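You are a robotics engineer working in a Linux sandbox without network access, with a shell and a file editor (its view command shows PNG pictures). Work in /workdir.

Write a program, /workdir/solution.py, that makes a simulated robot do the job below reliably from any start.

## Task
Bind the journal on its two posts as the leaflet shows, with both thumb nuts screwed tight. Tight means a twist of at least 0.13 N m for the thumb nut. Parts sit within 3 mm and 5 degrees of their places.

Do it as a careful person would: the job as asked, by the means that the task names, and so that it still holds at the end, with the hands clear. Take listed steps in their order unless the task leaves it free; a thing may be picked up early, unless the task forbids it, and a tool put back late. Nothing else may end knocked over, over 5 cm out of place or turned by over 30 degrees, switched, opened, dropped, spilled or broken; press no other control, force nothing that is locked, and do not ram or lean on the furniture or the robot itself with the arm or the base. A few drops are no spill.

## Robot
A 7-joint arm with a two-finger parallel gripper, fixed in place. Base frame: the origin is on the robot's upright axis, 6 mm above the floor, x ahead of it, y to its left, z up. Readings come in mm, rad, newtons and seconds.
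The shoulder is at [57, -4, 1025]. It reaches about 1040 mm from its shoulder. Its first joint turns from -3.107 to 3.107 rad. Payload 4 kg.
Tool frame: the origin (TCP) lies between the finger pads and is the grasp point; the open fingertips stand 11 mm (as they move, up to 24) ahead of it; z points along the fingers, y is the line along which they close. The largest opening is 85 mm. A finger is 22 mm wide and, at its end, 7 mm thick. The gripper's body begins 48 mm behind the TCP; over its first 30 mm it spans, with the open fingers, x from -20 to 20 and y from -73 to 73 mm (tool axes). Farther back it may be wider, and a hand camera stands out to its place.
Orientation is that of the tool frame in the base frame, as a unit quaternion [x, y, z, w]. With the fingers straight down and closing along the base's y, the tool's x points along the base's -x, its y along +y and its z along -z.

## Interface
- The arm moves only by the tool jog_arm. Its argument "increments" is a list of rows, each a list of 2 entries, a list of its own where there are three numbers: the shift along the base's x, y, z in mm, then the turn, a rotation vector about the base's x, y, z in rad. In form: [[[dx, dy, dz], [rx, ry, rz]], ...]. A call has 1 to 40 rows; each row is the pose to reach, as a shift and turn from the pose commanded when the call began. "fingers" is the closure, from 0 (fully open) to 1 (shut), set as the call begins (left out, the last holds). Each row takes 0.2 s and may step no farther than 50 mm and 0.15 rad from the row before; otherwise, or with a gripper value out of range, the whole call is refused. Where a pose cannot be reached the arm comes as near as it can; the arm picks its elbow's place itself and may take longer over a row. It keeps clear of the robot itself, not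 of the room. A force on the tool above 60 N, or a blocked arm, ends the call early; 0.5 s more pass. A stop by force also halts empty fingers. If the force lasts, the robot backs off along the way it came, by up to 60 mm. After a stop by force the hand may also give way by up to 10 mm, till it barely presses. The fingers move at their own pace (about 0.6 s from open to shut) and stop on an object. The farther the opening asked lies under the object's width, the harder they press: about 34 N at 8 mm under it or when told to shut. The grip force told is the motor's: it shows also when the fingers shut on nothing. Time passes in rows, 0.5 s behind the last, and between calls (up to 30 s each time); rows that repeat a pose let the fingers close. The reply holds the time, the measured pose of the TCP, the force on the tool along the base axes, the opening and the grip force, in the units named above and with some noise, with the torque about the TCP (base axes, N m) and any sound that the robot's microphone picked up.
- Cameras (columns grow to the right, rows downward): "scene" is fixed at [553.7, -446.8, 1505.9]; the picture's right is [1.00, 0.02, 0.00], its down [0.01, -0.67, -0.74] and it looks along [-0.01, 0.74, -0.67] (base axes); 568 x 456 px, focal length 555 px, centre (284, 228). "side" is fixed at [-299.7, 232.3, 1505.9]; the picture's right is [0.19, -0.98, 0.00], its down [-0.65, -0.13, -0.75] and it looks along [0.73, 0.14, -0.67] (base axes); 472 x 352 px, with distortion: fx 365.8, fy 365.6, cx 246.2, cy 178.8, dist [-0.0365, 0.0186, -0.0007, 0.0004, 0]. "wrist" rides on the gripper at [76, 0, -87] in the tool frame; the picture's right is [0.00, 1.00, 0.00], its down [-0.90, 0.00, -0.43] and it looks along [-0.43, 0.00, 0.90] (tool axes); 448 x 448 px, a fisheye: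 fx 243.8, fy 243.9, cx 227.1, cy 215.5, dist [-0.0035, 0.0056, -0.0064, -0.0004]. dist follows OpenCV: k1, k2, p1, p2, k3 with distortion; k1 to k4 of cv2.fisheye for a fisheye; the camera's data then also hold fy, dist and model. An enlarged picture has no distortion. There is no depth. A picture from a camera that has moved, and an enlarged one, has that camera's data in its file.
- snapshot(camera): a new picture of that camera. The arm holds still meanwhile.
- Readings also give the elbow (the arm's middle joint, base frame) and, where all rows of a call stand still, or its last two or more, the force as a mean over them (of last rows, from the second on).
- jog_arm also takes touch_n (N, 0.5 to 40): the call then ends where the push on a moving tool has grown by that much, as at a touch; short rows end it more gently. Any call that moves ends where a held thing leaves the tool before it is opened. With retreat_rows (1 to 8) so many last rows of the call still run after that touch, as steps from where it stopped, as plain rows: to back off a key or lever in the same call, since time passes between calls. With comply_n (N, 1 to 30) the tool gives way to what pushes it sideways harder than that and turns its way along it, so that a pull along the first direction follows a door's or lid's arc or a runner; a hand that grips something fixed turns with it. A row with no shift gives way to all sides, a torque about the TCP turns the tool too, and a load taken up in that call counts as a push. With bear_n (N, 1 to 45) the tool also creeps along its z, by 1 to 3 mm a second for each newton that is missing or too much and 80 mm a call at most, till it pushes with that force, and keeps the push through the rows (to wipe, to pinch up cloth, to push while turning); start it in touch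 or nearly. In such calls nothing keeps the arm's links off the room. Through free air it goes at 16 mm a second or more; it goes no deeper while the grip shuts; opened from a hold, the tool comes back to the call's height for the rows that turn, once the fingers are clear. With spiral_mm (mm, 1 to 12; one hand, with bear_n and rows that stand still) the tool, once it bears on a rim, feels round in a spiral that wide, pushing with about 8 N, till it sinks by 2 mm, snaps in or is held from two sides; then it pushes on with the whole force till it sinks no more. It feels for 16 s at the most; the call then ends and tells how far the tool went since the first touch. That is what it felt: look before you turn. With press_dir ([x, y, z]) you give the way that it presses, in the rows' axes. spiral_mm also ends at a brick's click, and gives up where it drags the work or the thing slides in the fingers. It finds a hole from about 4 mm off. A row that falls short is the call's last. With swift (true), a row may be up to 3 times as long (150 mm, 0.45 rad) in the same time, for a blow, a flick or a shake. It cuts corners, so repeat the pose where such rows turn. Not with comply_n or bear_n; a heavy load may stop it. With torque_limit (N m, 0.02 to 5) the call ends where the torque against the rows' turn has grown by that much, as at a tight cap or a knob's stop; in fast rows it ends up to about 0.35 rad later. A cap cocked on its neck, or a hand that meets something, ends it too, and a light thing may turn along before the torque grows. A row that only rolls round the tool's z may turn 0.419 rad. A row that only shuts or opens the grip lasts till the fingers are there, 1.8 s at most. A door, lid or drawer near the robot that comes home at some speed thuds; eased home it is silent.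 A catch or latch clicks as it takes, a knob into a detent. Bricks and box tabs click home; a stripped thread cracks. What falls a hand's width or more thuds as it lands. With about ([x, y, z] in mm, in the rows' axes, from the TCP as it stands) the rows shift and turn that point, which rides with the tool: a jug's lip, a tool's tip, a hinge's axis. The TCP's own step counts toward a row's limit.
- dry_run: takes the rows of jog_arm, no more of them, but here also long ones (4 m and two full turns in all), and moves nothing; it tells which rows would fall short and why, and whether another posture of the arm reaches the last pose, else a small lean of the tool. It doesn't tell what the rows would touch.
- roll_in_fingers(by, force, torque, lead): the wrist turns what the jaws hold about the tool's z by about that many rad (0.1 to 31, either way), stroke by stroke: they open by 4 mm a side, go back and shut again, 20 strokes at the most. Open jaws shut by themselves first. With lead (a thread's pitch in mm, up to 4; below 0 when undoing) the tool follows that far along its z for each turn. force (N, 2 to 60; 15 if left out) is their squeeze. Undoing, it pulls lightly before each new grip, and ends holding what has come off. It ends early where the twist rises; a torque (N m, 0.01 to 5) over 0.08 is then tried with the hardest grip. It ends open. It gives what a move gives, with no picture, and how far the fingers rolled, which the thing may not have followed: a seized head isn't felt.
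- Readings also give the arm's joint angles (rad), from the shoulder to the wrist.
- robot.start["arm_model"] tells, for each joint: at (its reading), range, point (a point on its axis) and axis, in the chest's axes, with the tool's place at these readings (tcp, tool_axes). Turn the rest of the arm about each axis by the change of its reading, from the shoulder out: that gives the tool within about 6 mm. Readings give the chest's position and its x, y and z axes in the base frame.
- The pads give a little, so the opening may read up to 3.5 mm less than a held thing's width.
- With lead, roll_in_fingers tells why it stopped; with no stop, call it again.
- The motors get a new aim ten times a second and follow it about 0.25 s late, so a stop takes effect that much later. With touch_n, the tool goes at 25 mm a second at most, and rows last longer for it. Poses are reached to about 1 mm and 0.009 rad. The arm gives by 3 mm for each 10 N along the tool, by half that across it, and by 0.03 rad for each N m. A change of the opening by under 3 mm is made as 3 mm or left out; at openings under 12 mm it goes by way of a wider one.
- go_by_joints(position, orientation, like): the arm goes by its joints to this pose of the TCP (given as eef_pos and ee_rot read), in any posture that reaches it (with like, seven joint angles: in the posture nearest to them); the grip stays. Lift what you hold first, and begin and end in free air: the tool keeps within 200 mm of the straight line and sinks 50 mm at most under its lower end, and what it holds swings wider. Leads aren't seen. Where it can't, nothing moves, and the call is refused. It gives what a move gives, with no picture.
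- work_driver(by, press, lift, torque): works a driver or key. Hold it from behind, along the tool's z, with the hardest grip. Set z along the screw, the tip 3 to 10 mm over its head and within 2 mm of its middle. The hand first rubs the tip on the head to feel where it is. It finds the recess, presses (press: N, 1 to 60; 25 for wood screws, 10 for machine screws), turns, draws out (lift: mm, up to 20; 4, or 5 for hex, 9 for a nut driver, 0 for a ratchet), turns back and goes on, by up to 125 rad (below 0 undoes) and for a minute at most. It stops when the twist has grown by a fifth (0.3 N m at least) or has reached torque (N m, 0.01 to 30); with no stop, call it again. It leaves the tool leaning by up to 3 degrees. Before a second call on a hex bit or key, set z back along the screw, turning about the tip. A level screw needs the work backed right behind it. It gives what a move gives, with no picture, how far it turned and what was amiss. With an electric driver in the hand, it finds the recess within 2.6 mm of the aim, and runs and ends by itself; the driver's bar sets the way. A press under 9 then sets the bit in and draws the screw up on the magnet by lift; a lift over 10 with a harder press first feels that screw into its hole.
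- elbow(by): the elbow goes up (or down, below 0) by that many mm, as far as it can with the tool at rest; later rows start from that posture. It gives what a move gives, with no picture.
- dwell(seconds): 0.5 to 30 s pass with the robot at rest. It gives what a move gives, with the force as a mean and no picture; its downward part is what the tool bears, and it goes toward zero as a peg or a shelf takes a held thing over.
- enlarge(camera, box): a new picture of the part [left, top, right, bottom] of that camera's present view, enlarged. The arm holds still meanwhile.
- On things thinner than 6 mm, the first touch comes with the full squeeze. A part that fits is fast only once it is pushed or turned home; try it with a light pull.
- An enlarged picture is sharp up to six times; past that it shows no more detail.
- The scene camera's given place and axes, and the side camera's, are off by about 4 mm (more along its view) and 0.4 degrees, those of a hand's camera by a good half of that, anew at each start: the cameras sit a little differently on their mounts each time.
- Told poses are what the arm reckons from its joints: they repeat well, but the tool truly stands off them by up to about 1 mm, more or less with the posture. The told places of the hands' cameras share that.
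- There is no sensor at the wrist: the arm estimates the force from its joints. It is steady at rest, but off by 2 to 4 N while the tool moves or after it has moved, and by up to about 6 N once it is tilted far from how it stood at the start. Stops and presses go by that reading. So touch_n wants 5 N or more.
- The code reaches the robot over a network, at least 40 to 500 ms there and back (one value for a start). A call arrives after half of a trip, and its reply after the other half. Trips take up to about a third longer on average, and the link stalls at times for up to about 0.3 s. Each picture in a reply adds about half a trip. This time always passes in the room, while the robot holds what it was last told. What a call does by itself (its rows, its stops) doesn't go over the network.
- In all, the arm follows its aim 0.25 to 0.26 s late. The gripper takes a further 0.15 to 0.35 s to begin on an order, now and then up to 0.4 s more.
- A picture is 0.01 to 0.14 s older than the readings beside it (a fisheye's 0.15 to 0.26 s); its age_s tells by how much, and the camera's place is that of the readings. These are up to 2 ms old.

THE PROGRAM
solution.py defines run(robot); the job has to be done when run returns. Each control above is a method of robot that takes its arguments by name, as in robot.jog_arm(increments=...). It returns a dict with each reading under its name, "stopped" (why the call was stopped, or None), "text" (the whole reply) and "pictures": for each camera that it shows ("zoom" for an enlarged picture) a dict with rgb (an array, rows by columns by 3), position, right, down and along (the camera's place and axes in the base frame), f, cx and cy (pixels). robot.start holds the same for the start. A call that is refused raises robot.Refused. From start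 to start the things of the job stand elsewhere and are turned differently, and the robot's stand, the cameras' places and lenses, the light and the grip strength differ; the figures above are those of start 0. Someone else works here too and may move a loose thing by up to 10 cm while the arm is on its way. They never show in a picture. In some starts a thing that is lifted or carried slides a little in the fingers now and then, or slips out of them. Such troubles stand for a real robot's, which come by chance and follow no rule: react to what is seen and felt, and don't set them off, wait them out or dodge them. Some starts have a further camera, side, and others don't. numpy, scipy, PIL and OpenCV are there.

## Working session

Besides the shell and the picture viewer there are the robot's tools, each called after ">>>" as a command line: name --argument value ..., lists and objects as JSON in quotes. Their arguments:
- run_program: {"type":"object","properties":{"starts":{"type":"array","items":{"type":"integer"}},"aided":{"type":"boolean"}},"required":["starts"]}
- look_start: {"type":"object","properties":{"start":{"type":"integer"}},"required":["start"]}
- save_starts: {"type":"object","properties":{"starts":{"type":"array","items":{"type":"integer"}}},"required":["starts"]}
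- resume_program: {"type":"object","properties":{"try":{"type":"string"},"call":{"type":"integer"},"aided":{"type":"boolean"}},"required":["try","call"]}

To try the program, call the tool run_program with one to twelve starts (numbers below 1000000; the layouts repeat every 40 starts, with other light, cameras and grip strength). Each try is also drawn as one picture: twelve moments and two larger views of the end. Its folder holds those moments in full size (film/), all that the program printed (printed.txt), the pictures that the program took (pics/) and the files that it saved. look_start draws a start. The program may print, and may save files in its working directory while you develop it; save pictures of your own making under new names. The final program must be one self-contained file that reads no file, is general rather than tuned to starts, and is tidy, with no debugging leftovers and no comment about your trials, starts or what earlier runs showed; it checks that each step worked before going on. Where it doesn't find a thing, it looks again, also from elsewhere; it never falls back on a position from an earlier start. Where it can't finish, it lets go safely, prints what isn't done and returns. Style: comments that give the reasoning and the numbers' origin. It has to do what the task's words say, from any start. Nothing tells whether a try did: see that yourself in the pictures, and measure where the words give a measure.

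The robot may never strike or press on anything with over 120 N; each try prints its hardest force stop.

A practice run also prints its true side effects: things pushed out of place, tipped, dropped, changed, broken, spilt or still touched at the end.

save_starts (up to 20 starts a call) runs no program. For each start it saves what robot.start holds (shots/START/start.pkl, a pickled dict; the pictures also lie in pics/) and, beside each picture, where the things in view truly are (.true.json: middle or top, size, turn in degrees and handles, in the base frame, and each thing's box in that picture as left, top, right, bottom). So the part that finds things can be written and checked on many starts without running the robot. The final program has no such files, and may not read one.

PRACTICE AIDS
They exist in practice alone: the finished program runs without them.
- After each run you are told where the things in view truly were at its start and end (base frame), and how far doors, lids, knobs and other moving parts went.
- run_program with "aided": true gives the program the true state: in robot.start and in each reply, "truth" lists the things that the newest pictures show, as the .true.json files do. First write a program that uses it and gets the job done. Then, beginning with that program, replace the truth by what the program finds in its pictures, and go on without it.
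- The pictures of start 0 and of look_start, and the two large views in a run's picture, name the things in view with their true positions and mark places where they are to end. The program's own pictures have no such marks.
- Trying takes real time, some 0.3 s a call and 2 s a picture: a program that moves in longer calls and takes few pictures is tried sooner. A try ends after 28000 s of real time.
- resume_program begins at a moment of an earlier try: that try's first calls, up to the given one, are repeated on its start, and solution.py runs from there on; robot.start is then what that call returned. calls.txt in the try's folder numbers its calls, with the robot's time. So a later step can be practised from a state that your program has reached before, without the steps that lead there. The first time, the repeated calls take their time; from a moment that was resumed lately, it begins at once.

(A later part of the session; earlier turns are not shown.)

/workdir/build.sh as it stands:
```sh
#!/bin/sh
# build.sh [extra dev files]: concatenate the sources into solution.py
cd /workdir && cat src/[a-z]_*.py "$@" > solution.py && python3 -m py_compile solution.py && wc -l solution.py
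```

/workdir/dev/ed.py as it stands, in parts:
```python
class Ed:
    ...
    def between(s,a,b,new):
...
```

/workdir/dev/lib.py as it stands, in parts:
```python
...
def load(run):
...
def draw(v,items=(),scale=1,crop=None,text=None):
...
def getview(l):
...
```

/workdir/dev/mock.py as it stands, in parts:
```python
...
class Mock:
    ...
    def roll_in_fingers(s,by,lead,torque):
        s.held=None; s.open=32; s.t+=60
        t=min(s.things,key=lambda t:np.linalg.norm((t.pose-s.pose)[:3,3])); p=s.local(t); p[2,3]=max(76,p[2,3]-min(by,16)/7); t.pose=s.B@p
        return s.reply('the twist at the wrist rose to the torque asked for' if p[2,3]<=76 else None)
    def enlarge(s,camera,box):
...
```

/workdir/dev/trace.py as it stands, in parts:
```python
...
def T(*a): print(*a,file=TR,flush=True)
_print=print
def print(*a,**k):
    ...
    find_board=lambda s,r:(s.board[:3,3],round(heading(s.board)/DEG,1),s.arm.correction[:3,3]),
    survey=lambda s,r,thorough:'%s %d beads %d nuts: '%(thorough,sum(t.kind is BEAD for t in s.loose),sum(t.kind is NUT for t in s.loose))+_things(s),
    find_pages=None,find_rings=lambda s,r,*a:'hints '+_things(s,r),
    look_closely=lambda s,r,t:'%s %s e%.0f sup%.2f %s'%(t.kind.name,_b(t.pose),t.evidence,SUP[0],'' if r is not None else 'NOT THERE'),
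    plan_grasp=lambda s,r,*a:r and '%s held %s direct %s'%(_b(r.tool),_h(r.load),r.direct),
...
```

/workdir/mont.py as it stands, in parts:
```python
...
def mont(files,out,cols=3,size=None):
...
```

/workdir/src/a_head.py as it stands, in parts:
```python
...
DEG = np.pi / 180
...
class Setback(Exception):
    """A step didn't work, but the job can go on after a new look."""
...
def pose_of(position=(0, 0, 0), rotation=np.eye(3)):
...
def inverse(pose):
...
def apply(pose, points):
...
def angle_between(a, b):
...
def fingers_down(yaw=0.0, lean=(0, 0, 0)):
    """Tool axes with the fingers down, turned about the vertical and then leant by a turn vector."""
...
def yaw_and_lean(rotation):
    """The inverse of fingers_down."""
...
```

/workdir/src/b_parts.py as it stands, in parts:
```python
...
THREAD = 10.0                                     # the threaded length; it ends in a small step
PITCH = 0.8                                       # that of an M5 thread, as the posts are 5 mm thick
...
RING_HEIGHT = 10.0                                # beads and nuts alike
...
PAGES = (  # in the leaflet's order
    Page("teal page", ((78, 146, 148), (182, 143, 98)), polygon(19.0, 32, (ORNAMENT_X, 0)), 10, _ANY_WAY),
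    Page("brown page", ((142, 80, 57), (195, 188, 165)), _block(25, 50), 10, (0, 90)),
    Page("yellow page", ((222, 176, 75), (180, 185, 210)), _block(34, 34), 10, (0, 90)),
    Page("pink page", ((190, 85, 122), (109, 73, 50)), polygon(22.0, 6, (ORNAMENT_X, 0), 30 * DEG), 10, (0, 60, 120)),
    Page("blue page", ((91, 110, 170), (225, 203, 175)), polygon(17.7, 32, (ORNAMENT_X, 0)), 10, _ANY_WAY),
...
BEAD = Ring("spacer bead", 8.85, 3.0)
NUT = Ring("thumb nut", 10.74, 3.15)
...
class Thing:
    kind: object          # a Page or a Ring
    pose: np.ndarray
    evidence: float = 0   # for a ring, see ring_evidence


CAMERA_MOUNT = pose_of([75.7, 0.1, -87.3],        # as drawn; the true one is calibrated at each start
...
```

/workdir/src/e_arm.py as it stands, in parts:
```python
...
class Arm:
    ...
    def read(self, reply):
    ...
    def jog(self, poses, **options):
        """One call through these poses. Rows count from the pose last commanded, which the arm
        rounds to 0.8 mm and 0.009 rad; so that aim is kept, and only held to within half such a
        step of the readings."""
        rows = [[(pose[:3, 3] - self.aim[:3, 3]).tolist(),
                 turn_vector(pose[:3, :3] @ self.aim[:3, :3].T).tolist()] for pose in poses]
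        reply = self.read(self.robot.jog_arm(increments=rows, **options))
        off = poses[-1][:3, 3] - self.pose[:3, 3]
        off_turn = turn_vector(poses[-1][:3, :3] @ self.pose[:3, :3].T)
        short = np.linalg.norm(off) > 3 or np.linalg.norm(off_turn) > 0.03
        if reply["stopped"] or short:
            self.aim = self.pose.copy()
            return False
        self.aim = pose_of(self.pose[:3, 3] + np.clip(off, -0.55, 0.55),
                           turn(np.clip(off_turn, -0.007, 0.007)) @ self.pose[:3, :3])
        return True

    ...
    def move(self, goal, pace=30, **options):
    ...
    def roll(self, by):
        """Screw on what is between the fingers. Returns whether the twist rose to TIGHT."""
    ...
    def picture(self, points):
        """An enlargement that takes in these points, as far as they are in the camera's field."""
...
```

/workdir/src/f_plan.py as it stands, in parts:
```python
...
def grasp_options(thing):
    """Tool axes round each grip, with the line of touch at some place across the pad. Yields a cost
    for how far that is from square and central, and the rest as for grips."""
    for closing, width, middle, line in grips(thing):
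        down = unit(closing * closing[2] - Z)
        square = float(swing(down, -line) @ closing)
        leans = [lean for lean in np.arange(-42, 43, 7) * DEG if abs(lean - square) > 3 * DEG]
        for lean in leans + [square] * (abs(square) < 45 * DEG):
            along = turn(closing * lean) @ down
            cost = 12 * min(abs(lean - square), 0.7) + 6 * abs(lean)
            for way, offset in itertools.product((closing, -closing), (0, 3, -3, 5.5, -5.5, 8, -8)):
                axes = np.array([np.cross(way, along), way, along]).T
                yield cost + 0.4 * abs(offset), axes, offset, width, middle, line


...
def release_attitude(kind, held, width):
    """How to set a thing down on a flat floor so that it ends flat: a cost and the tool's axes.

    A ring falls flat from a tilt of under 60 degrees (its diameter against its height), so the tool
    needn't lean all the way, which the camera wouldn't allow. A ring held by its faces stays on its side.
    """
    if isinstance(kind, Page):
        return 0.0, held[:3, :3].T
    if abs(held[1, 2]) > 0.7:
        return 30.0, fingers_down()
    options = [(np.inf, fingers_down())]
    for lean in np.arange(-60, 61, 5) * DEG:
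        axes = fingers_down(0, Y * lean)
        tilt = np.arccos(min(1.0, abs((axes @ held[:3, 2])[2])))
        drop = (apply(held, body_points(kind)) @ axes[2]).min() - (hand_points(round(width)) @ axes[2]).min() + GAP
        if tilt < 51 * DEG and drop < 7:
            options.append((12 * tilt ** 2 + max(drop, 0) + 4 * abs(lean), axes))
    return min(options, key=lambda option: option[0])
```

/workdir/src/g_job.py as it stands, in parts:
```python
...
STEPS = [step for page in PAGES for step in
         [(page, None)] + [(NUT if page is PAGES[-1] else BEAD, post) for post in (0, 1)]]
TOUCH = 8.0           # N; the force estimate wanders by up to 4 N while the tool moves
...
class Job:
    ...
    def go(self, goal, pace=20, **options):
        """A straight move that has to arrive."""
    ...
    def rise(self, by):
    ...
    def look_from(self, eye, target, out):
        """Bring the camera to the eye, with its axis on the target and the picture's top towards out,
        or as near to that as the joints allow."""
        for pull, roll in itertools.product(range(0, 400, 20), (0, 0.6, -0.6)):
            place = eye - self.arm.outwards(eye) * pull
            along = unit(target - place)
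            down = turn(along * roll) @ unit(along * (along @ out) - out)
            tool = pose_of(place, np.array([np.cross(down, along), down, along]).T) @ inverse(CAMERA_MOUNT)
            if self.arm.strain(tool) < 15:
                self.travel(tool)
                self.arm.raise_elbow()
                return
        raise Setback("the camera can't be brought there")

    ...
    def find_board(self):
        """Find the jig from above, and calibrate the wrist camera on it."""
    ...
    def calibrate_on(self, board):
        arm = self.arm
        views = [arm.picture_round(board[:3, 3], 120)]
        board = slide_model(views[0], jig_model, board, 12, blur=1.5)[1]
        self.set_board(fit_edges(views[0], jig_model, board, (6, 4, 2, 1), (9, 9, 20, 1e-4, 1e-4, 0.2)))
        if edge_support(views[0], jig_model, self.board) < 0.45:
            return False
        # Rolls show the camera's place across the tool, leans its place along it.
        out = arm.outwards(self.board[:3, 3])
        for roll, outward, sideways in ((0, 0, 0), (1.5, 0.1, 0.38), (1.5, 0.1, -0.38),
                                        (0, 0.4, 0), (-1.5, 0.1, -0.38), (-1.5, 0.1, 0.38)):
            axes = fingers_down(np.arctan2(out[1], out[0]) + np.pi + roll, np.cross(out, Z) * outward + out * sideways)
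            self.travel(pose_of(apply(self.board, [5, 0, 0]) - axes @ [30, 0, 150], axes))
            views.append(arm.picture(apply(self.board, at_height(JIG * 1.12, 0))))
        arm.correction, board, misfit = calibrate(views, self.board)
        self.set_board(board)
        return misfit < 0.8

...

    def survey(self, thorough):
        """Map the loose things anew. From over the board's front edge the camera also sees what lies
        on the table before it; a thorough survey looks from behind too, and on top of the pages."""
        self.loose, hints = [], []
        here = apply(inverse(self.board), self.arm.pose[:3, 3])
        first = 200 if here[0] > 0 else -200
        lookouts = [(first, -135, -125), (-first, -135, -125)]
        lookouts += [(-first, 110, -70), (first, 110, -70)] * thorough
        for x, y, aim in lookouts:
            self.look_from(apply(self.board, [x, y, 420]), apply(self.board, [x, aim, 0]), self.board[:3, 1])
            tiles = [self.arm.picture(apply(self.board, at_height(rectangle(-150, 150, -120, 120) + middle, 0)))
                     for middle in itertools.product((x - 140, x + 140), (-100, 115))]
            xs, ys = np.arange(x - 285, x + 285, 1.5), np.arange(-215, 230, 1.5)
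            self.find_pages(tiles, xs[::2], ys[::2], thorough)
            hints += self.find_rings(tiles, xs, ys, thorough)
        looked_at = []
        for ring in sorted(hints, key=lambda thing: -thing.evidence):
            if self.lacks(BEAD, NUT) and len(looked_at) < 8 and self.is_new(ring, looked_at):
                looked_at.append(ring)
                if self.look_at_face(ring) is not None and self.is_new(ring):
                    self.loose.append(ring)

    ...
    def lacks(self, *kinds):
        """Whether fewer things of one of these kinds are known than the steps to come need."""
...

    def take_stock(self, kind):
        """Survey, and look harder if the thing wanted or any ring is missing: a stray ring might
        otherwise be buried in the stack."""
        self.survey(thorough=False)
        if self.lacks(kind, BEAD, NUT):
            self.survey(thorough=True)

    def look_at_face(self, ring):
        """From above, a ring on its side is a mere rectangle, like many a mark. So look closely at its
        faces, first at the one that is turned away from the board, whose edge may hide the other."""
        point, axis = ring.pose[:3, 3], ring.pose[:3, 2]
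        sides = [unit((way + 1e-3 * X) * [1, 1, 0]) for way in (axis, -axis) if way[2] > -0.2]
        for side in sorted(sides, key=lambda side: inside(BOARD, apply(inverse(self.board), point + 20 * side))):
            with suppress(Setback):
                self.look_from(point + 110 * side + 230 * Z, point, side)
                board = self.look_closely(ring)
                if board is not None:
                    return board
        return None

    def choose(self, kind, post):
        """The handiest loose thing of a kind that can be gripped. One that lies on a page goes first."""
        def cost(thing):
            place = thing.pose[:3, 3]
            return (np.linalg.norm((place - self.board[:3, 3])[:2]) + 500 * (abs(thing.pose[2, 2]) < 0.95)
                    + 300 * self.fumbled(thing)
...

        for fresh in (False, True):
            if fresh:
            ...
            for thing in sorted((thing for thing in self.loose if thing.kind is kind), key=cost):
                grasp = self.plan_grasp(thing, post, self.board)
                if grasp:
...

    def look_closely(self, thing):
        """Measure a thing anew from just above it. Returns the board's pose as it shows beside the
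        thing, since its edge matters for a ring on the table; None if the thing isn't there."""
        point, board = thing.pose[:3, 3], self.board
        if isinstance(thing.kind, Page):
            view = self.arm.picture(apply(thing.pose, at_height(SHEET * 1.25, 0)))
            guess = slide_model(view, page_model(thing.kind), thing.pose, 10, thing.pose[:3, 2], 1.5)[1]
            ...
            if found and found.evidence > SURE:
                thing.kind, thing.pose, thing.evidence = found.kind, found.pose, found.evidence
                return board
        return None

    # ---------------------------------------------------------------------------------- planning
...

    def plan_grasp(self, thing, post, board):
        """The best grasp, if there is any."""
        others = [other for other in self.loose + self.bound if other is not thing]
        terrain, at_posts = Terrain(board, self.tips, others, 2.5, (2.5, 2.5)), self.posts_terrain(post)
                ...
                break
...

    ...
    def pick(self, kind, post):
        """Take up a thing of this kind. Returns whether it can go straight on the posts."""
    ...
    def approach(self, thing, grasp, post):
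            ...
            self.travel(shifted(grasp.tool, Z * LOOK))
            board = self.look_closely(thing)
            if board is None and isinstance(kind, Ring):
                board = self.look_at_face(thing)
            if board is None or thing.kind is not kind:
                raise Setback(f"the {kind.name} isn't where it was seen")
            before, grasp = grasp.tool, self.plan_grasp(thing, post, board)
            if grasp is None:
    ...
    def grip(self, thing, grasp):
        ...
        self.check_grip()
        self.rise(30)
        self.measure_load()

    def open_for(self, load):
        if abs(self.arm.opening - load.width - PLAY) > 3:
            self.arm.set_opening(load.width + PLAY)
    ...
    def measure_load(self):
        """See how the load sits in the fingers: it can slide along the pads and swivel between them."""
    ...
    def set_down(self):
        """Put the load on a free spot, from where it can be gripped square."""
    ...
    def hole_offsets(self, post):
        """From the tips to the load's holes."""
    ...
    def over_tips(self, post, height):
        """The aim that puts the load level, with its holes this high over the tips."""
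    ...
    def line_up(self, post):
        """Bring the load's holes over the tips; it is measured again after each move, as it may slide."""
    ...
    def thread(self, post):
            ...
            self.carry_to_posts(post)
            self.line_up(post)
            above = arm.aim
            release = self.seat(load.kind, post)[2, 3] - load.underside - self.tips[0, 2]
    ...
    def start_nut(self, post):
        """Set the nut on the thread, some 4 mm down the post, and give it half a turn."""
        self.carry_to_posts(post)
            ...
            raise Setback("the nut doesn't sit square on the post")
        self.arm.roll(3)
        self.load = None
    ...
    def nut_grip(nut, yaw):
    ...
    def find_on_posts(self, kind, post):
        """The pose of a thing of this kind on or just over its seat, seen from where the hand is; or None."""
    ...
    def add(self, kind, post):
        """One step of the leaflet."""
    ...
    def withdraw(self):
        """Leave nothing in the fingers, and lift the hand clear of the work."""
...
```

View /workdir/runs/021_start3/film.png

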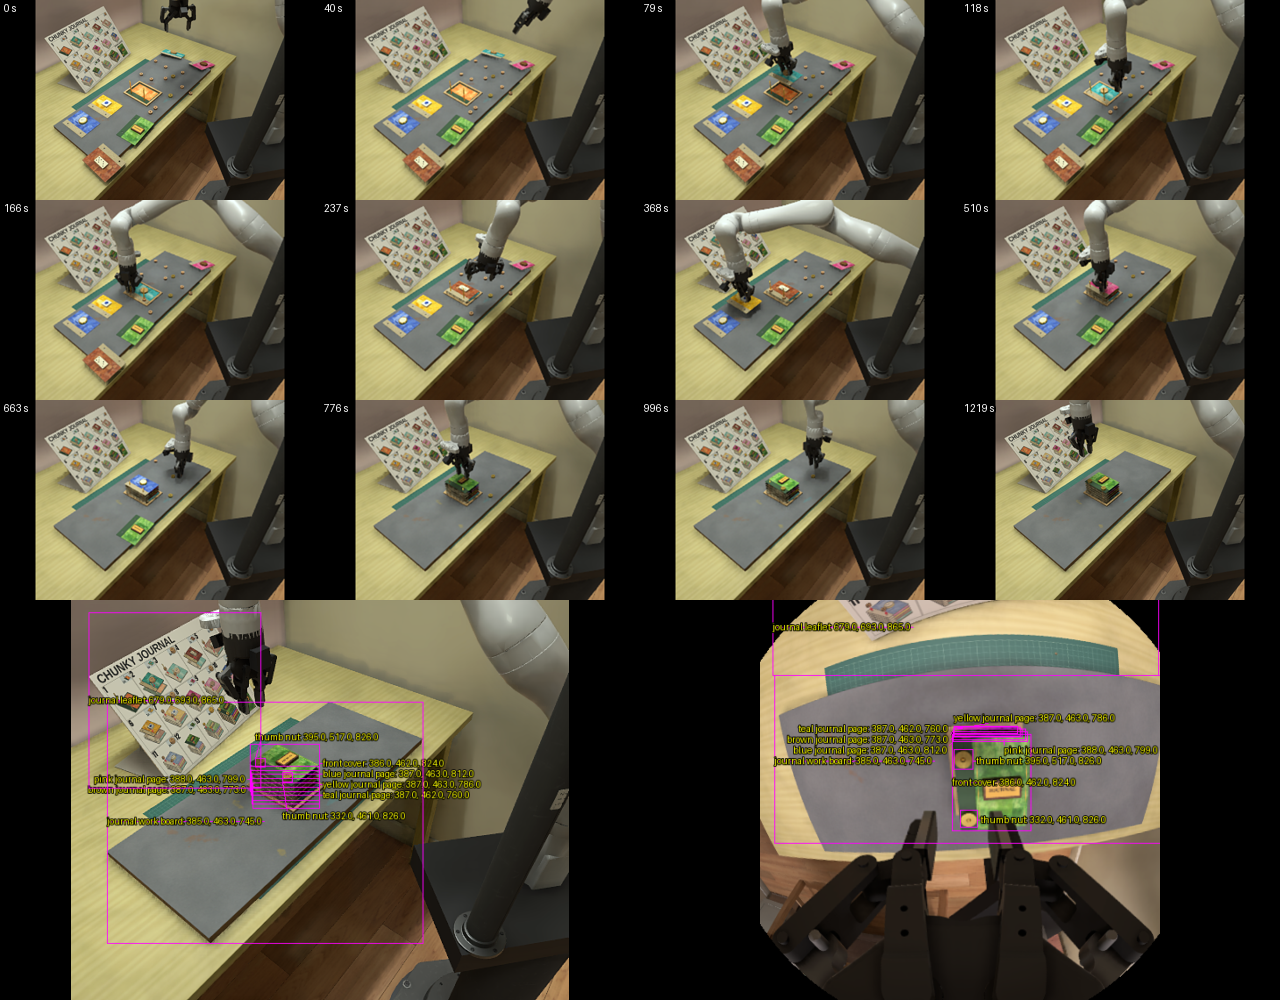

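```bash
cd /workdir && python3 dev/lib.py 021_start0 264-267 4 260; grep -A8 "made out" runs/021_start0/trace.txt | cut -c1-200; grep -h -B3 "^!! Part.*left the tool" runs/021_*/trace.txt | grep -E "^(measure|pick|find_tips|plan)" | cut -c1-60 | awk '{print $1}' | sed 's/\[.*//' | tr '\n' ' '
```

```text
!! Part 15: the spacer bead can't be made out in the fingers.
plan_spot[c539 v267 0.2s] [ 104.6 -105.2   28. ] y-4 t0.0
set_down[c543 v267 0.3s] [ 104.9 -105.1    9.2] y-162 t90.0
find_on_posts[c546 v268 0.0s] None sup0.35
find_on_posts[c549 v269 0.0s] None sup0.32
find_rings[c565 v284 7.9s] hints bead [  66.5 -176.7   -9.1] y-93 t90.0 e21; nut [  69.8 -176.7   -7.3] y-93 t90.0 e28
find_rings[c580 v297 4.3s] hints bead [  72.  -175.3   -9.1] y-91 t90.0 e20; bead [ 103.5 -104.5    8.9] y-94 t90.0 e32; nut [  70.3 -174.5   -7.3] y87 t90.0 e20
look_closely[c582 v298 0.3s] spacer bead [ 103.7 -105.     8.9] y-94 t89.9 e51 sup0.63 
look_closely[c586 v299 0.3s] thumb nut [  71.7 -175.2   -7.2] y88 t89.9 e45 sup0.63 
find_tips measure_load measure_load pick measure_load pick measure_load pick measure_load pick plan_grasp measure_load pick plan_grasp plan_grasp measure_load pick plan_grasp 
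```

View /tmp/a.png

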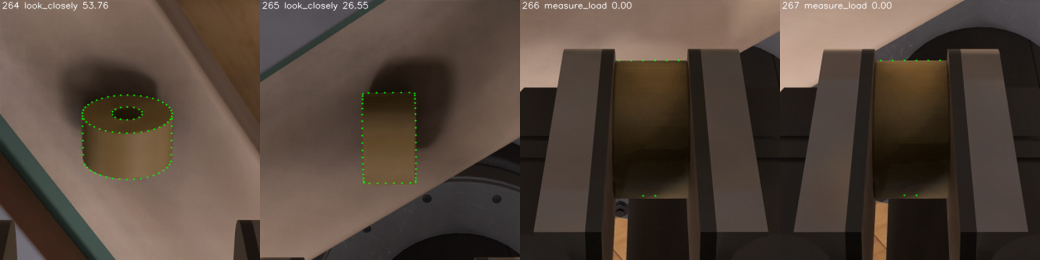

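```bash
cd /workdir && python3 - <<'E'
import sys; sys.path.insert(0,'/workdir')
from dev.ed import Ed
with Ed('src/b_parts.py') as e:
    e.between('    kind: object          # a Page','\n\nCAMERA_MOUNT','''    kind: object              # a Page or a Ring
    pose: np.ndarray
    evidence: float = 0       # for a ring, see ring_evidence
    board: np.ndarray = None  # the board's pose as it showed beside a ring that lies near its edge
''')
with Ed('src/e_arm.py') as e:
    e.rep("np.linalg.norm(off) > 3 or","np.linalg.norm(off) > 5 or")
with Ed('src/f_plan.py') as e:
    e.rep("(0, 3, -3, 5.5, -5.5, 8, -8)","(0, 3, -3, 5.5, -5.5, 8, -8, 10, -10)")
    e.rep("return 30.0, fingers_down()","return 60.0, fingers_down()")
with Ed('src/g_job.py') as e:
    e.between('    def survey(self','            self.look_from(apply(self.board, [x, y, 420])','''    def take_stock(self, kind):
        """Map the loose things anew, from over the board's front edge. If the thing wanted is missing,
        or any ring (a stray one might get buried in the stack), look harder from before and behind."""
        self.loose = []
        for y, aim, thorough in ((-135, -125, False), (-290, -90, True), (110, -70, True)):
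            if self.lacks(kind, BEAD, NUT):
                self.survey(y, aim, thorough)

    def survey(self, y, aim, thorough):
        """Add to the map what shows from over either half of the board, looking from y to aim (in the
        board frame). Only a thorough survey looks on top of the pages and in the jig."""
        hints = []
        first = 200 if apply(inverse(self.board), self.arm.pose[:3, 3])[0] > 0 else -200
        out = self.board[:3, 1] * (-1 if aim > y + 100 else 1)  # this keeps the tool near plumb
        for x in (first, -first):
            try:
''')
    e.rep('''            self.look_from(apply(self.board, [x, y, 420]), apply(self.board, [x, aim, 0]), self.board[:3, 1])
''','''                self.look_from(apply(self.board, [x, y, 420]), apply(self.board, [x, aim, 0]), out)
            except Setback:
                continue
''')
    e.rep("if self.look_at_face(ring) is not None and","if self.look_at_face(ring) and")
    i=e.s.rindex('    def take_stock(self'); j=e.s.index('    def look_at_face'); e.s=e.s[:i]+e.s[j:]
    e.rep('''                board = self.look_closely(ring)
                if board is not None:
                    return board
        return None
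''','''                if self.look_closely(ring):
                    return True
        return False
''')
    e.rep("grasp = self.plan_grasp(thing, post, self.board)","grasp = self.plan_grasp(thing, post)")
    e.between('    def look_closely','            view = self.arm.picture(apply(thing.pose','''    def look_closely(self, thing):
        """Measure a thing anew from just above it. False if it isn't there."""
        if isinstance(thing.kind, Page):
''')
    e.rep('''                return None
            thing.pose = pose
            return board
''','''                return False
            thing.pose = pose
            return True
        point, board = thing.pose[:3, 3], self.board
''')
    e.rep('''                thing.kind, thing.pose, thing.evidence = found.kind, found.pose, found.evidence
                return board
        return None
''','''                thing.kind, thing.pose, thing.evidence, thing.board = found.kind, found.pose, found.evidence, board
                return True
        return False
''')
    e.rep('''    def plan_grasp(self, thing, post, board):
        """The best grasp, if there is any."""
''','''    def plan_grasp(self, thing, post):
        """The best grasp, if there is any."""
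        board = self.board if thing.board is None else thing.board
''')
    e.rep('''            board = self.look_closely(thing)
            if board is None and isinstance(kind, Ring):
                board = self.look_at_face(thing)
            if board is None or thing.kind is not kind:''','''            found = self.look_closely(thing) or (isinstance(kind, Ring) and self.look_at_face(thing))
            if not found or thing.kind is not kind:''')
    e.rep("self.plan_grasp(thing, post, board)","self.plan_grasp(thing, post)")
    e.rep('''        self.rise(30)
        self.measure_load()

    def open_for''','''        self.rise(30)
        if self.load.width > RING_HEIGHT:  # else the pads hide it
            self.measure_load()

    def open_for''')
    e.between('        self.line_up(post)\n        self.arm.move(self.over_tips(post, -THREAD)','        self.arm.roll(3)','''        for _ in range(3):  # after the touch the hand may give way, and lift the nut off again
            self.line_up(post)
            self.arm.move(self.over_tips(post, -THREAD), 1.5, touch_n=6)
            self.measure_load()
            tilt = angle_between((self.arm.pose @ self.load.held)[:3, 2], Z)
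            if self.hole_offsets(post)[0, 2] < -3.5 and tilt < 6 * DEG:
                break
        else:
            raise Setback("the nut doesn't sit square on the post")
''')
    e.rep("some 4 mm down the post","some 5 mm down the post")
with Ed('dev/trace.py') as e:
    e.rep("survey=lambda s,r,thorough:","survey=lambda s,r,y,aim,thorough:")
    e.rep("'' if r is not None else 'NOT THERE'","'' if r else 'NOT THERE'")
E
grep -h -B1 "'by': 3," runs/021_*/trace.txt | grep measure | sed -E 's/.*part \[([^]]*)\].*/\1/' | awk '{print $3}' | tr '\n' ' '
cat > dev/e8.py <<'E'


# ---- experiment: survey from the front only, the most awkward bead, and a nut at rising torques
MAXTIME=900; MAXSET=5
_choose=Job.choose
def _awk(s,t):
    p=inverse(s.board)@t.pose
    return (1-abs(p[2,2]))*1000*(t.kind is BEAD)-abs(p[1,3]+160)/30
def choose(s,kind,post):
    for t in sorted((t for t in s.loose if t.kind is kind),key=lambda t:-_awk(s,t)-1e4*(t.evidence==50)):
        g=s.plan_grasp(t,post)
        if g: return t,g
    return _choose(s,kind,post)
Job.choose=choose
_seat=Job.seat
Job.seat=lambda s,k,p: pose_of(s.tips[p]-5*Z,s.board[:3,:3]) if k is NUT else _seat(s,k,p)
def tighten(s,post):
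    arm=s.arm
    def angle():
        r=arm.robot.enlarge(camera='wrist',box=[170,200,280,310])
        return [(t['middle'],t.get('turn',t.get('turned'))) if 'middle' in t else t for t in r.get('truth',[]) if 'nut' in t['name']]
    for tq in (0.05,0.05,0.05,0.05,0.09,0.13,0.2,0.2,0.3,0.45,0.7,1.0,1.5):
        if tq==0.05 and 'twist' in (arm.stopped or ''): continue
        nut=s.find_on_posts(NUT,post)
        if nut is not None: s.go(s.nut_grip(nut,yaw_and_lean(arm.aim[:3,:3])[0]),8,touch_n=TOUCH)
        arm.read(arm.robot.roll_in_fingers(by=31 if tq==0.05 else 3,lead=PITCH,torque=tq)); arm.aim=arm.pose.copy()
        T('TORQUE',tq,angle())
    s.rise(40)
Job.tighten=tighten
def _run(robot):
    job=Job(robot)
    try:
        job.find_board(); job.survey(-290,-90,True)
        if job.lacks(BEAD,NUT,*PAGES): job.survey(110,-70,True)
        job.pick(BEAD,0); job.set_down()
        todo=[(NUT,0)]
        STEPS.remove((NUT,0)); STEPS[:0]=todo
        for kind,post in todo: job.add(kind,post)
    except GiveUp as r: _print('gave up',r)
    job.withdraw()
E
python3 -c "
import json,glob;print(json.load(open(glob.glob('/workdir/shots/5/**/*.true.json',recursive=True)[0]))[:1])" 2>&1 | cut -c1-400
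./build.sh dev/trace.py dev/e8.py && time python3 dev/mock.py; grep -E '^(!!|survey|TORQ|Trace)' /tmp/mock/trace.txt | cut -c1-200
```

```text
80.5 80.4 81. 80.3 80.4 80.5 80.7 80.3 80.3 80.4 80.9 80.8 80.6 79.7 80.5 80.7 81. 80.4 Traceback (most recent call last):
  File "<string>", line 2, in <module>
    import json,glob;print(json.load(open(glob.glob('/workdir/shots/5/**/*.true.json',recursive=True)[0]))[:1])
                           ~~~~~~~~~~~~~~~~~~~~~~~~~~~~~~~~~~~~~~~~~~~~~~~~~~~~~~~~~~~~~~~~~~~~~~~~~~~~~~~^^^^
KeyError: slice(None, 1, None)
1881 solution.py
896.9999999999998 [('thumb', 76)]
survey[c86 v70 54.4s] True 10 beads 2 nuts: pink [327.8 -77.3   3.5] y-179 t0.1 e0; teal [311.   92.8   2.9] y84 t0.1 e0; bead [216.  -68.1   5. ] y-0 t0.0 e66; bead [180.1 -41.1   5. ] y0 t0.0 e67; b
TORQUE 0.05 []
TORQUE 0.05 []
TORQUE 0.05 []
TORQUE 0.09 []
TORQUE 0.13 []
TORQUE 0.2 []
TORQUE 0.2 []
TORQUE 0.3 []
TORQUE 0.45 []
TORQUE 0.7 []
TORQUE 1.0 []
TORQUE 1.5 []
!! 896.9999999999998 [('thumb', 76)]
real	0m59.427s
user	0m59.017s
sys	0m0.648s
```

```bash
cd /workdir && f=$(find shots/5 -name '*.true.json' | head -1); head -c 500 $f; grep -n "truth" dev/*.py | head -5 | cut -c1-200
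```

```text
{"time_s": 0.0, "things": [{"name": "teal journal page", "centre": [732.0, 190.0, 763.0], "size": [95.0, 130.0, 13.0], "yaw": 36.0, "tilt": 0, "foot_top_z": [756.0, 769.0], "box": [154, 274, 219, 320]}, {"name": "spacer bead", "centre": [385.0, 238.0, 761.0], "size": [18.0, 17.0, 10.0], "yaw": 176.0, "tilt": 0, "foot_top_z": [756.0, 766.0], "box": [191, 148, 203, 159]}, {"name": "spacer bead", "centre": [506.0, 123.0, 761.0], "size": [18.0, 17.0, 10.0], "yaw": -144.0, "tilt": 0, "foot_top_z": [7dev/e4.py:33:    for t in robot.start['truth']:
dev/e4.py:35:    save_log(B=B,truth=robot.start['truth'])
dev/e5.py:35:    for t in robot.start['truth']:
dev/e5.py:37:    save_log(B=B,truth=robot.start['truth'],correction=arm.correction)
dev/e6.py:7:    t=robot.start['truth'][0]['centre']
```

```bash
cd /workdir && sed -i "s/return \[(t\['middle'\].*for t in r.get/return [(t['centre'],t['yaw']) for t in r.get/" dev/e8.py && grep -n "centre" dev/e8.py && ./build.sh dev/trace.py dev/e8.py
```

```text
21:        return [(t['centre'],t['yaw']) for t in r.get('truth',[]) if 'nut' in t['name']]
1881 solution.py
```

>>> run_program --starts '[0,12,13]' --aided true

```text
start 0: the program ran to its end; ended at 603 s after 194 calls; force stops 0; side effects: none; picture: runs/022_start0/film.png
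truly, at the start (base frame, mm): teal journal page middle [853.0, 231.0, 759.0], turned -144.0 degrees; spacer bead middle [419.0, 275.0, 757.0], turned 178.0 degrees; spacer bead middle [417.0, 185.0, 743.0], turned -164.0 degrees; brown journal page middle [157.0, 499.0, 759.0], turned -70.0 degrees; spacer bead middle [483.0, 214.0, 757.0], turned -166.0 degrees; spacer bead middle [654.0, 256.0, 757.0], turned 48.0 degrees; yellow journal page middle [443.0, 510.0, 759.0], turned -39.0 degrees; spacer bead middle [616.0, 131.0, 757.0], turned -8.0 degrees; spacer bead middle [640.0, 169.0, 757.0], turned 19.0 degrees; pink journal page middle [698.0, 87.0, 759.0], turned -44.0 degrees; spacer bead middle [565.0, 429.0, 757.0], turned -34.0 degrees; spacer bead middle [402.0, 226.0, 743.0], turned -41.0 degrees; blue journal page middle [345.0, 595.0, 759.0], turned -40.0 degrees; spacer bead middle [686.0, 193.0, 757.0], turned 94.0 degrees; spacer bead middle [670.0, 352.0, 757.0], turned 139.0 degrees; front cover middle [324.0, 352.0, 758.0], turned -151.0 degrees
truly, at the end (base frame, mm): teal journal page middle [853.0, 231.0, 759.0], turned -144.0 degrees; spacer bead middle [419.0, 275.0, 757.0], turned 178.0 degrees; spacer bead middle [417.0, 185.0, 743.0], turned -164.0 degrees; brown journal page middle [157.0, 499.0, 759.0], turned -70.0 degrees; spacer bead middle [483.0, 214.0, 757.0], turned -166.0 degrees; spacer bead middle [654.0, 256.0, 757.0], turned 48.0 degrees; yellow journal page middle [443.0, 510.0, 759.0], turned -39.0 degrees; spacer bead middle [616.0, 131.0, 757.0], turned -8.0 degrees; spacer bead middle [640.0, 169.0, 757.0], turned 19.0 degrees; pink journal page middle [698.0, 87.0, 759.0], turned -44.0 degrees; spacer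 bead middle [565.0, 429.0, 757.0], turned -34.0 degrees; spacer bead middle [531.0, 197.0, 757.0], turned 89.0 degrees; blue journal page middle [345.0, 595.0, 759.0], turned -40.0 degrees; spacer bead middle [686.0, 193.0, 757.0], turned 94.0 degrees; spacer bead middle [670.0, 352.0, 757.0], turned 139.0 degrees; front cover middle [324.0, 352.0, 758.0], turned -151.0 degrees

start 12: the program ran to its end; ended at 645 s after 205 calls; force stops 0; side effects: none; picture: runs/022_start12/film.png
truly, at the start (base frame, mm): teal journal page middle [821.0, 222.0, 753.0], turned -113.0 degrees; spacer bead middle [700.0, 317.0, 754.0], turned 152.0 degrees; spacer bead middle [532.0, 341.0, 754.0], turned 130.0 degrees; brown journal page middle [145.0, 665.0, 753.0], turned 29.0 degrees; spacer bead middle [574.0, 193.0, 754.0], turned -88.0 degrees; spacer bead middle [611.0, 216.0, 754.0], turned 175.0 degrees; yellow journal page middle [411.0, 609.0, 756.0], turned -44.0 degrees; spacer bead middle [585.0, 313.0, 754.0], turned -16.0 degrees; spacer bead middle [435.0, 304.0, 754.0], turned -177.0 degrees; pink journal page middle [680.0, 97.0, 754.0], turned -42.0 degrees; spacer bead middle [570.0, 381.0, 754.0], turned 134.0 degrees; spacer bead middle [520.0, 174.0, 754.0], turned 62.0 degrees; blue journal page middle [321.0, 703.0, 756.0], turned -45.0 degrees; spacer bead middle [761.0, 374.0, 736.0], turned -141.0 degrees; spacer bead middle [620.0, 429.0, 754.0], turned 134.0 degrees; front cover middle [321.0, 378.0, 755.0], turned -130.0 degrees
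truly, at the end (base frame, mm): teal journal page middle [821.0, 222.0, 753.0], turned -113.0 degrees; spacer bead middle [700.0, 317.0, 754.0], turned 152.0 degrees; spacer bead middle [532.0, 341.0, 754.0], turned 130.0 degrees; brown journal page middle [145.0, 665.0, 753.0], turned 29.0 degrees; spacer bead middle [574.0, 193.0, 754.0], turned -88.0 degrees; spacer bead middle [611.0, 216.0, 754.0], turned 175.0 degrees; yellow journal page middle [411.0, 609.0, 756.0], turned -44.0 degrees; spacer bead middle [585.0, 313.0, 754.0], turned -16.0 degrees; spacer bead middle [435.0, 304.0, 754.0], turned -177.0 degrees; pink journal page middle [682.0, 95.0, 753.0], turned -43.0 degrees; spacer bead middle [570.0, 381.0, 754.0], turned 134.0 degrees; spacer bead middle [510.0, 241.0, 754.0], turned 49.0 degrees; blue journal page middle [321.0, 703.0, 756.0], turned -45.0 degrees; spacer bead middle [761.0, 374.0, 736.0], turned -141.0 degrees; spacer bead middle [620.0, 429.0, 754.0], turned 134.0 degrees; front cover middle [321.0, 378.0, 755.0], turned -130.0 degrees

start 13: the program ran to its end; ended at 539 s after 174 calls; force stops 0; side effects: none; picture: runs/022_start13/film.png
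truly, at the start (base frame, mm): teal journal page middle [741.0, 219.0, 756.0], turned -158.0 degrees; spacer bead middle [337.0, 220.0, 757.0], turned 19.0 degrees; spacer bead middle [261.0, 256.0, 757.0], turned 71.0 degrees; brown journal page middle [23.0, 557.0, 758.0], turned -114.0 degrees; spacer bead middle [549.0, 230.0, 757.0], turned 133.0 degrees; spacer bead middle [527.0, 271.0, 757.0], turned -157.0 degrees; yellow journal page middle [280.0, 544.0, 758.0], turned -37.0 degrees; spacer bead middle [219.0, 322.0, 757.0], turned 165.0 degrees; spacer bead middle [386.0, 144.0, 742.0], turned 141.0 degrees; pink journal page middle [633.0, 85.0, 756.0], turned 71.0 degrees; spacer bead middle [466.0, 337.0, 757.0], turned 141.0 degrees; spacer bead middle [315.0, 253.0, 757.0], turned 59.0 degrees; blue journal page middle [180.0, 627.0, 758.0], turned -38.0 degrees; spacer bead middle [445.0, 222.0, 757.0], turned 50.0 degrees; spacer bead middle [510.0, 392.0, 757.0], turned 141.0 degrees; front cover middle [182.0, 425.0, 758.0], turned -41.0 degrees
truly, at the end (base frame, mm): teal journal page middle [742.0, 218.0, 756.0], turned -158.0 degrees; spacer bead middle [337.0, 220.0, 757.0], turned 19.0 degrees; spacer bead middle [261.0, 256.0, 757.0], turned 71.0 degrees; brown journal page middle [23.0, 558.0, 758.0], turned -114.0 degrees; spacer bead middle [549.0, 230.0, 757.0], turned 133.0 degrees; spacer bead middle [527.0, 271.0, 757.0], turned -157.0 degrees; yellow journal page middle [280.0, 544.0, 758.0], turned -37.0 degrees; spacer bead middle [219.0, 322.0, 757.0], turned 165.0 degrees; spacer bead middle [479.0, 265.0, 757.0], turned 108.0 degrees; pink journal page middle [634.0, 85.0, 755.0], turned 71.0 degrees; spacer bead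 middle [466.0, 337.0, 757.0], turned 141.0 degrees; spacer bead middle [315.0, 253.0, 757.0], turned 59.0 degrees; blue journal page middle [180.0, 627.0, 758.0], turned -38.0 degrees; spacer bead middle [445.0, 222.0, 757.0], turned 50.0 degrees; spacer bead middle [510.0, 392.0, 757.0], turned 141.0 degrees; front cover middle [182.0, 425.0, 758.0], turned -41.0 degrees
```

```bash
cd /workdir && for s in 0 12 13; do echo == $s; grep -E '^(!!|survey|find_rings)' runs/022_start$s/trace.txt | cut -c1-230 | sed -E 's/(nuts):.*/\1/'; grep -E "roll_in_fingers|^TORQUE" runs/022_start$s/trace.txt | sed -E "s/.*'torque': ([0-9.]+).*moment: (\[[^]]*\]).*(fingers rolled.*)/  \1 \3/; s/the twist at the wrist rose/rose/" | cut -c1-220 | paste -sd' ' | sed 's/\]  /]\n/g'; done
```

```text
== 0
find_rings[c55 v43 17.5s] hints bead [  24.2 -185.2   -9.1] y-33 t89.9 e52; bead [ -14.1 -163.7   -9.1] y90 t89.9 e39; nut [  72.3 -174.3   -7.3] y88 t89.9 e38; nut [44.7 58.1 20.2] y90 t48.6 e19; nut [59.8 55.1 14.8] y-180 t71.0 
find_rings[c94 v78 20.5s] hints bead [ -13.8 -167.2   -9.1] y-90 t90.0 e50; bead [  24.4 -188.9   -9.1] y-33 t90.0 e39; nut [  72.3 -177.8   -7.3] y88 t90.0 e45; nut [-378.8 -143.2   10.7] y61 t89.9 e13; nut [  72.3 -177.8   -7.3]
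survey[c102 v81 47.5s] True 10 beads 2 nuts
  0.2 fingers rolled: 3.002 | strokes: 2   0.05 fingers rolled: 12.741 | strokes: 5 TORQUE 0.05 []
 0.05 fingers rolled: 12.566 | strokes: 5 TORQUE 0.05 []
 0.05 fingers rolled: 8.919 | strokes: 5 | stopped: rose to the torque asked for TORQUE 0.05 []
 0.09 fingers rolled: 0.035 | strokes: 2 | stopped: rose to the torque asked for TORQUE 0.09 []
 0.13 fingers rolled: 0.035 | strokes: 2 | stopped: rose to the torque asked for TORQUE 0.13 []
 0.2 fingers rolled: 0.367 | strokes: 2 | stopped: rose to the torque asked for TORQUE 0.2 []
 0.2 fingers rolled: 0.157 | strokes: 2 | stopped: rose to the torque asked for TORQUE 0.2 []
 0.3 fingers rolled: 0.035 | strokes: 2 | stopped: rose to the torque asked for TORQUE 0.3 []
 0.45 fingers rolled: 3.002 | strokes: 3 TORQUE 0.45 []
 0.7 fingers rolled: 3.002 | strokes: 2 TORQUE 0.7 []
 1.0 fingers rolled: 3.002 | strokes: 3 TORQUE 1.0 []
 1.5 fingers rolled: 3.002 | strokes: 3 TORQUE 1.5 []
== 12
find_rings[c58 v46 18.2s] hints nut [  98.6 -165.8   -7.3] y-90 t89.9 e43; bead [241.1 169.5 -13. ] y-0 t0.0 e25
find_rings[c94 v78 22.7s] hints 
survey[c103 v80 48.7s] True 10 beads 2 nuts
  0.2 fingers rolled: 3.002 | strokes: 3   0.05 fingers rolled: 13.788 | strokes: 5 TORQUE 0.05 []
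 0.05 fingers rolled: 12.566 | strokes: 5 TORQUE 0.05 []
 0.05 fingers rolled: 8.011 | strokes: 5 | stopped: rose to the torque asked for TORQUE 0.05 []
 0.09 fingers rolled: 0.052 | strokes: 2 | stopped: rose to the torque asked for TORQUE 0.09 []
 0.13 fingers rolled: 0.035 | strokes: 2 | stopped: rose to the torque asked for TORQUE 0.13 []
 0.2 fingers rolled: 0.524 | strokes: 2 | stopped: rose to the torque asked for TORQUE 0.2 []
 0.2 fingers rolled: 0.035 | strokes: 2 | stopped: rose to the torque asked for TORQUE 0.2 []
 0.3 fingers rolled: 3.002 | strokes: 2 TORQUE 0.3 []
 0.45 fingers rolled: 3.002 | strokes: 3 TORQUE 0.45 []
 0.7 fingers rolled: 3.002 | strokes: 3 TORQUE 0.7 []
 1.0 fingers rolled: 3.002 | strokes: 3 TORQUE 1.0 []
 1.5 fingers rolled: 3.002 | strokes: 3 TORQUE 1.5 []
== 13
find_rings[c52 v39 16.6s] hints bead [ 165.6 -164.1   -9.1] y92 t89.9 e35; nut [56.7 55.6 14.8] y-180 t70.0 e12; nut [ 56.8 -65.4  14.8] y180 t70.2 e16
find_rings[c89 v72 20.2s] hints nut [ 35.2 -68.3  32.7] y-0 t58.2 e15; bead [-312.6  142.4    9.7] y90 t43.4 e14
survey[c94 v73 48.5s] True 10 beads 2 nuts
  0.2 fingers rolled: 3.002 | strokes: 3   0.05 fingers rolled: 13.265 | strokes: 5 TORQUE 0.05 []
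 0.05 fingers rolled: 12.566 | strokes: 5 TORQUE 0.05 []
 0.05 fingers rolled: 8.325 | strokes: 5 | stopped: rose to the torque asked for TORQUE 0.05 []
 0.09 fingers rolled: 0.035 | strokes: 2 | stopped: rose to the torque asked for TORQUE 0.09 []
 0.13 fingers rolled: 0.035 | strokes: 2 | stopped: rose to the torque asked for TORQUE 0.13 []
 0.2 fingers rolled: 0.035 | strokes: 2 | stopped: rose to the torque asked for TORQUE 0.2 []
 0.2 fingers rolled: 0.209 | strokes: 2 | stopped: rose to the torque asked for TORQUE 0.2 []
 0.3 fingers rolled: 0.035 | strokes: 2 | stopped: rose to the torque asked for TORQUE 0.3 []
 0.45 fingers rolled: 0.908 | strokes: 2 | stopped: rose to the torque asked for TORQUE 0.45 []
 0.7 fingers rolled: 3.002 | strokes: 2 TORQUE 0.7 []
 1.0 fingers rolled: 3.002 | strokes: 3 TORQUE 1.0 []
 1.5 fingers rolled: 3.002 | strokes: 3 TORQUE 1.5 []
```

```bash
cd /workdir && grep -ci -E "sound|crack" runs/022_*/trace.txt; grep "'torque': 1.5" runs/022_start12/trace.txt; grep -h -E "^(look_closely|plan_grasp|measure_load|set_down|plan_spot)" runs/022_start13/trace.txt | head -9 | cut -c1-170; echo; for s in 0 1 3 4 6 10 11 12 13 16; do echo -n "$s: "; grep "^look_closely" runs/021_start$s/trace.txt | grep -E "page|cover" | sed -E 's/.*\] (\w+) \w+ \[([^]]*)\] y(-?[0-9]+) t([0-9.]+).*/\1:\4/' | tr '\n' ' '; echo; done; echo; grep -h "^measure_load" runs/021_*/trace.txt | sed -E 's/.*sup([0-9.]+).*/\1/' | sort -n | head -12 | tr '\n' ' '; echo; grep -h "^find_tips" runs/021_*/trace.txt | sed -E 's/.*sup([0-9.]+).*/\1/' | sort -n | head -12 | tr '\n' ' '; echo;  grep -h "^find_on_posts" runs/021_*/trace.txt | grep -v None | sed -E 's/.*sup([0-9.]+).*/\1/' | sort -n | head -22 | tr '\n' ' '; echo; grep -h "^find_on_posts" runs/021_*/trace.txt | grep None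 | sed -E 's/.*sup([0-9.]+).*/\1/' | sort -rn | head -22 | tr '\n' ' '
```

```text
runs/022_start0/trace.txt:0
runs/022_start12/trace.txt:0
runs/022_start13/trace.txt:0
  call 201 roll_in_fingers {'by': 3, 'lead': 0.8, 'torque': 1.5} eef_pos: [418.1, 431.3, 847.8] | contact_force: [0.2, -0.3, -1.6] | mean force: [0.08, -0.33, -1.53] | moment: [-0.09, 0.18, 0.06] | opening: 32.9 | fingers rolled: 3.002 | strokes: 3
look_closely[c94 v73 0.3s] spacer bead [ 166.4 -164.    -9.1] y90 t89.9 e47 sup0.33 
plan_grasp[c94 v73 0.2s] [ 166.5 -172.     9.2] y-90 t0.0 held [-8.   -0.   18.36] sk89.9 direct False
look_closely[c97 v74 0.3s] spacer bead [ 166.9 -164.5   -9.1] y90 t89.9 e46 sup0.33 
plan_grasp[c97 v74 0.2s] [ 166.9 -172.5    9.2] y-90 t0.0 held [-8.   -0.   18.36] sk89.9 direct False
measure_load[c102 v75 0.0s] [-8.19 -0.42 18.75] sk89.9 sup0.98 part [ 167.  -164.2   21. ] y-89 t90.0 F[1.7 1.7 0.5]
plan_spot[c102 v75 0.3s] [156.9  -5.9  25.7] y-50 t60.0
set_down[c107 v75 0.4s] [164.7 -15.3   5. ] y-0 t0.0
plan_grasp[c107 v75 0.2s] [121.3 -71.6  25.8] y-45 t0.1 held [-0.  -0.  20.8] sk0.0 direct True
look_closely[c110 v76 0.1s] thumb nut [122.4 -72.3   5. ] y0 t0.1 e60 sup0.98 

0: teal:0.4 teal:0.4 brown:0.4 yellow:0.2 pink:0.2 blue:0.5 front:0.1 
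1: teal:12.7 teal:12.9 brown:0.1 yellow:0.2 pink:0.4 blue:0.3 front:0.1 
3: teal:16.7 brown:0.3 yellow:0.1 pink:12.8 blue:0.3 front:0.1 
4: teal:0.3 brown:1.2 brown:0.5 yellow:0.1 pink:13.7 blue:0.4 front:0.1 
6: teal:0.3 brown:12.6 yellow:0.3 pink:0.4 pink:0.4 blue:0.4 blue:0.8 front:3.8 
10: teal:0.5 teal:0.2 brown:0.6 yellow:0.1 pink:0.3 blue:0.5 front:0.2 
11: teal:0.2 brown:0.5 yellow:0.1 pink:0.6 blue:0.7 front:0.3 
12: teal:11.4 teal:0.2 brown:11.7 yellow:0.2 pink:17.8 blue:0.1 front:0.2 
13: teal:11.4 brown:0.3 yellow:0.3 pink:11.8 blue:0.4 
16: teal:19.3 teal:5.1 brown:0.1 yellow:0.4 pink:0.6 blue:0.1 front:0.5 front:0.4 

0.25 0.28 0.31 0.32 0.33 0.33 0.33 0.34 0.35 0.35 0.36 0.36 
0.00 0.62 0.65 0.65 0.68 0.69 0.70 0.70 0.70 0.71 0.71 0.71 
0.19 0.20 0.22 0.22 0.22 0.23 0.25 0.25 0.27 0.28 0.28 0.29 0.30 0.31 0.32 0.32 0.32 0.33 0.33 0.33 0.33 0.33 
0.46 0.45 0.45 0.43 0.40 0.40 0.40 0.40 0.40 0.39 0.39 0.37 0.37 0.37 0.36 0.36 0.36 0.35 0.35 0.32 0.32 0.32 
```

```bash
cd /workdir && cat > dev/q3.py <<'E'
from dev.lib import *
import collections
S=collections.defaultdict(list); D={}
for f in sorted(glob.glob(f'/workdir/runs/{sys.argv[1]}_*')):
    run=f.split('/')[-1]; d=D[run]=load(run)
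    for i,l in enumerate(d['log']):
        t=l['tag'].split('/')[-1]; k=STEPS[min(l['step'],17)][0]; k='page' if isinstance(k,Page) else k.name
        if not l['fits']: continue
        if t=='find_on_posts' or t=='find_tips': S[t,k].append((l['fits'][0][1],run,i))
        if t=='measure_load': S[t,k].append((max(f[1] for f in l['fits']),run,i))
        if t=='look_closely' and len(l['fits'])>=7: S[t,'page'].append((max(f[1] for f in l['fits'][:-6]),run,i))
        if t=='find_pages': S[t,''].append((max(f[1] for f in l['fits'][:8]),run,i))
for k,v in S.items():
    v.sort(); print(k,len(v),np.histogram([x[0] for x in v],np.r_[0,np.arange(.3,1.01,.05)])[0])
print('bins 0 .3 .35 .4 .45 .5 ...')
ims=[]
for k,lo,hi,n in ((('find_on_posts','spacer bead'),.42,.7,8),(('measure_load','spacer bead'),.1,.7,4),(('measure_load','page'),.1,.75,2),(('find_pages',''),.45,.68,4)):
    for s,run,i in [x for x in S[k] if lo<x[0]<hi][:n]:
        l=D[run]['log'][i]; im=draw(getview(l))
        for px,r in l['fits']:
            if r==s:
                for p in px: cv2.circle(im,tuple(np.round(p*16).astype(int)),18,(0,255,0),-1,cv2.LINE_AA,4)
        cv2.putText(im,'%s %d %.2f'%(run[9:],i,s),(3,24),0,.9,(255,255,255),2); ims.append(im)
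mont.mont(ims,'/tmp/a.png',6,240)
E
python3 -m dev.q3 021
```

```text
('find_pages', '') 99 [ 1  4  0  0  2  0  0  0  0  0  4  5 12 34 35]
('look_closely', 'page') 68 [ 0  0  0  0  0  0  0  0  0  1  0  1  2 21 35]
('measure_load', 'page') 353 [ 0  0  0  0  0  0  0  1  1 24 46 75 82 93 28]
('find_tips', 'page') 192 [ 3  0  0  0  0  0  0  0  1  0  6 29 64 44 21]
('find_on_posts', 'page') 67 [ 0  0  4  1  1  1  0  0  1  5  5 13 19 17  0]
('measure_load', 'spacer bead') 587 [  2   0   0   0   0   0   0   0   0   4  57 124 189 162  41]
('find_tips', 'spacer bead') 167 [ 0  0  0  0  0  0  0  3  4 14 20 17  9 10 19]
('find_on_posts', 'spacer bead') 115 [ 2  4  6  2  2  0  0  0  0  1 16 39 37  6  0]
('measure_load', 'thumb nut') 85 [ 0  0  0  0  0  0  0  0  0  0  0  1  5 26 39]
('find_tips', 'thumb nut') 19 [0 0 0 0 0 0 0 0 0 0 0 0 1 3 1]
('find_on_posts', 'thumb nut') 78 [ 4  2  0  0  0  0  0  0  0  0  0  2 12 33 23]
bins 0 .3 .35 .4 .45 .5 ...
```

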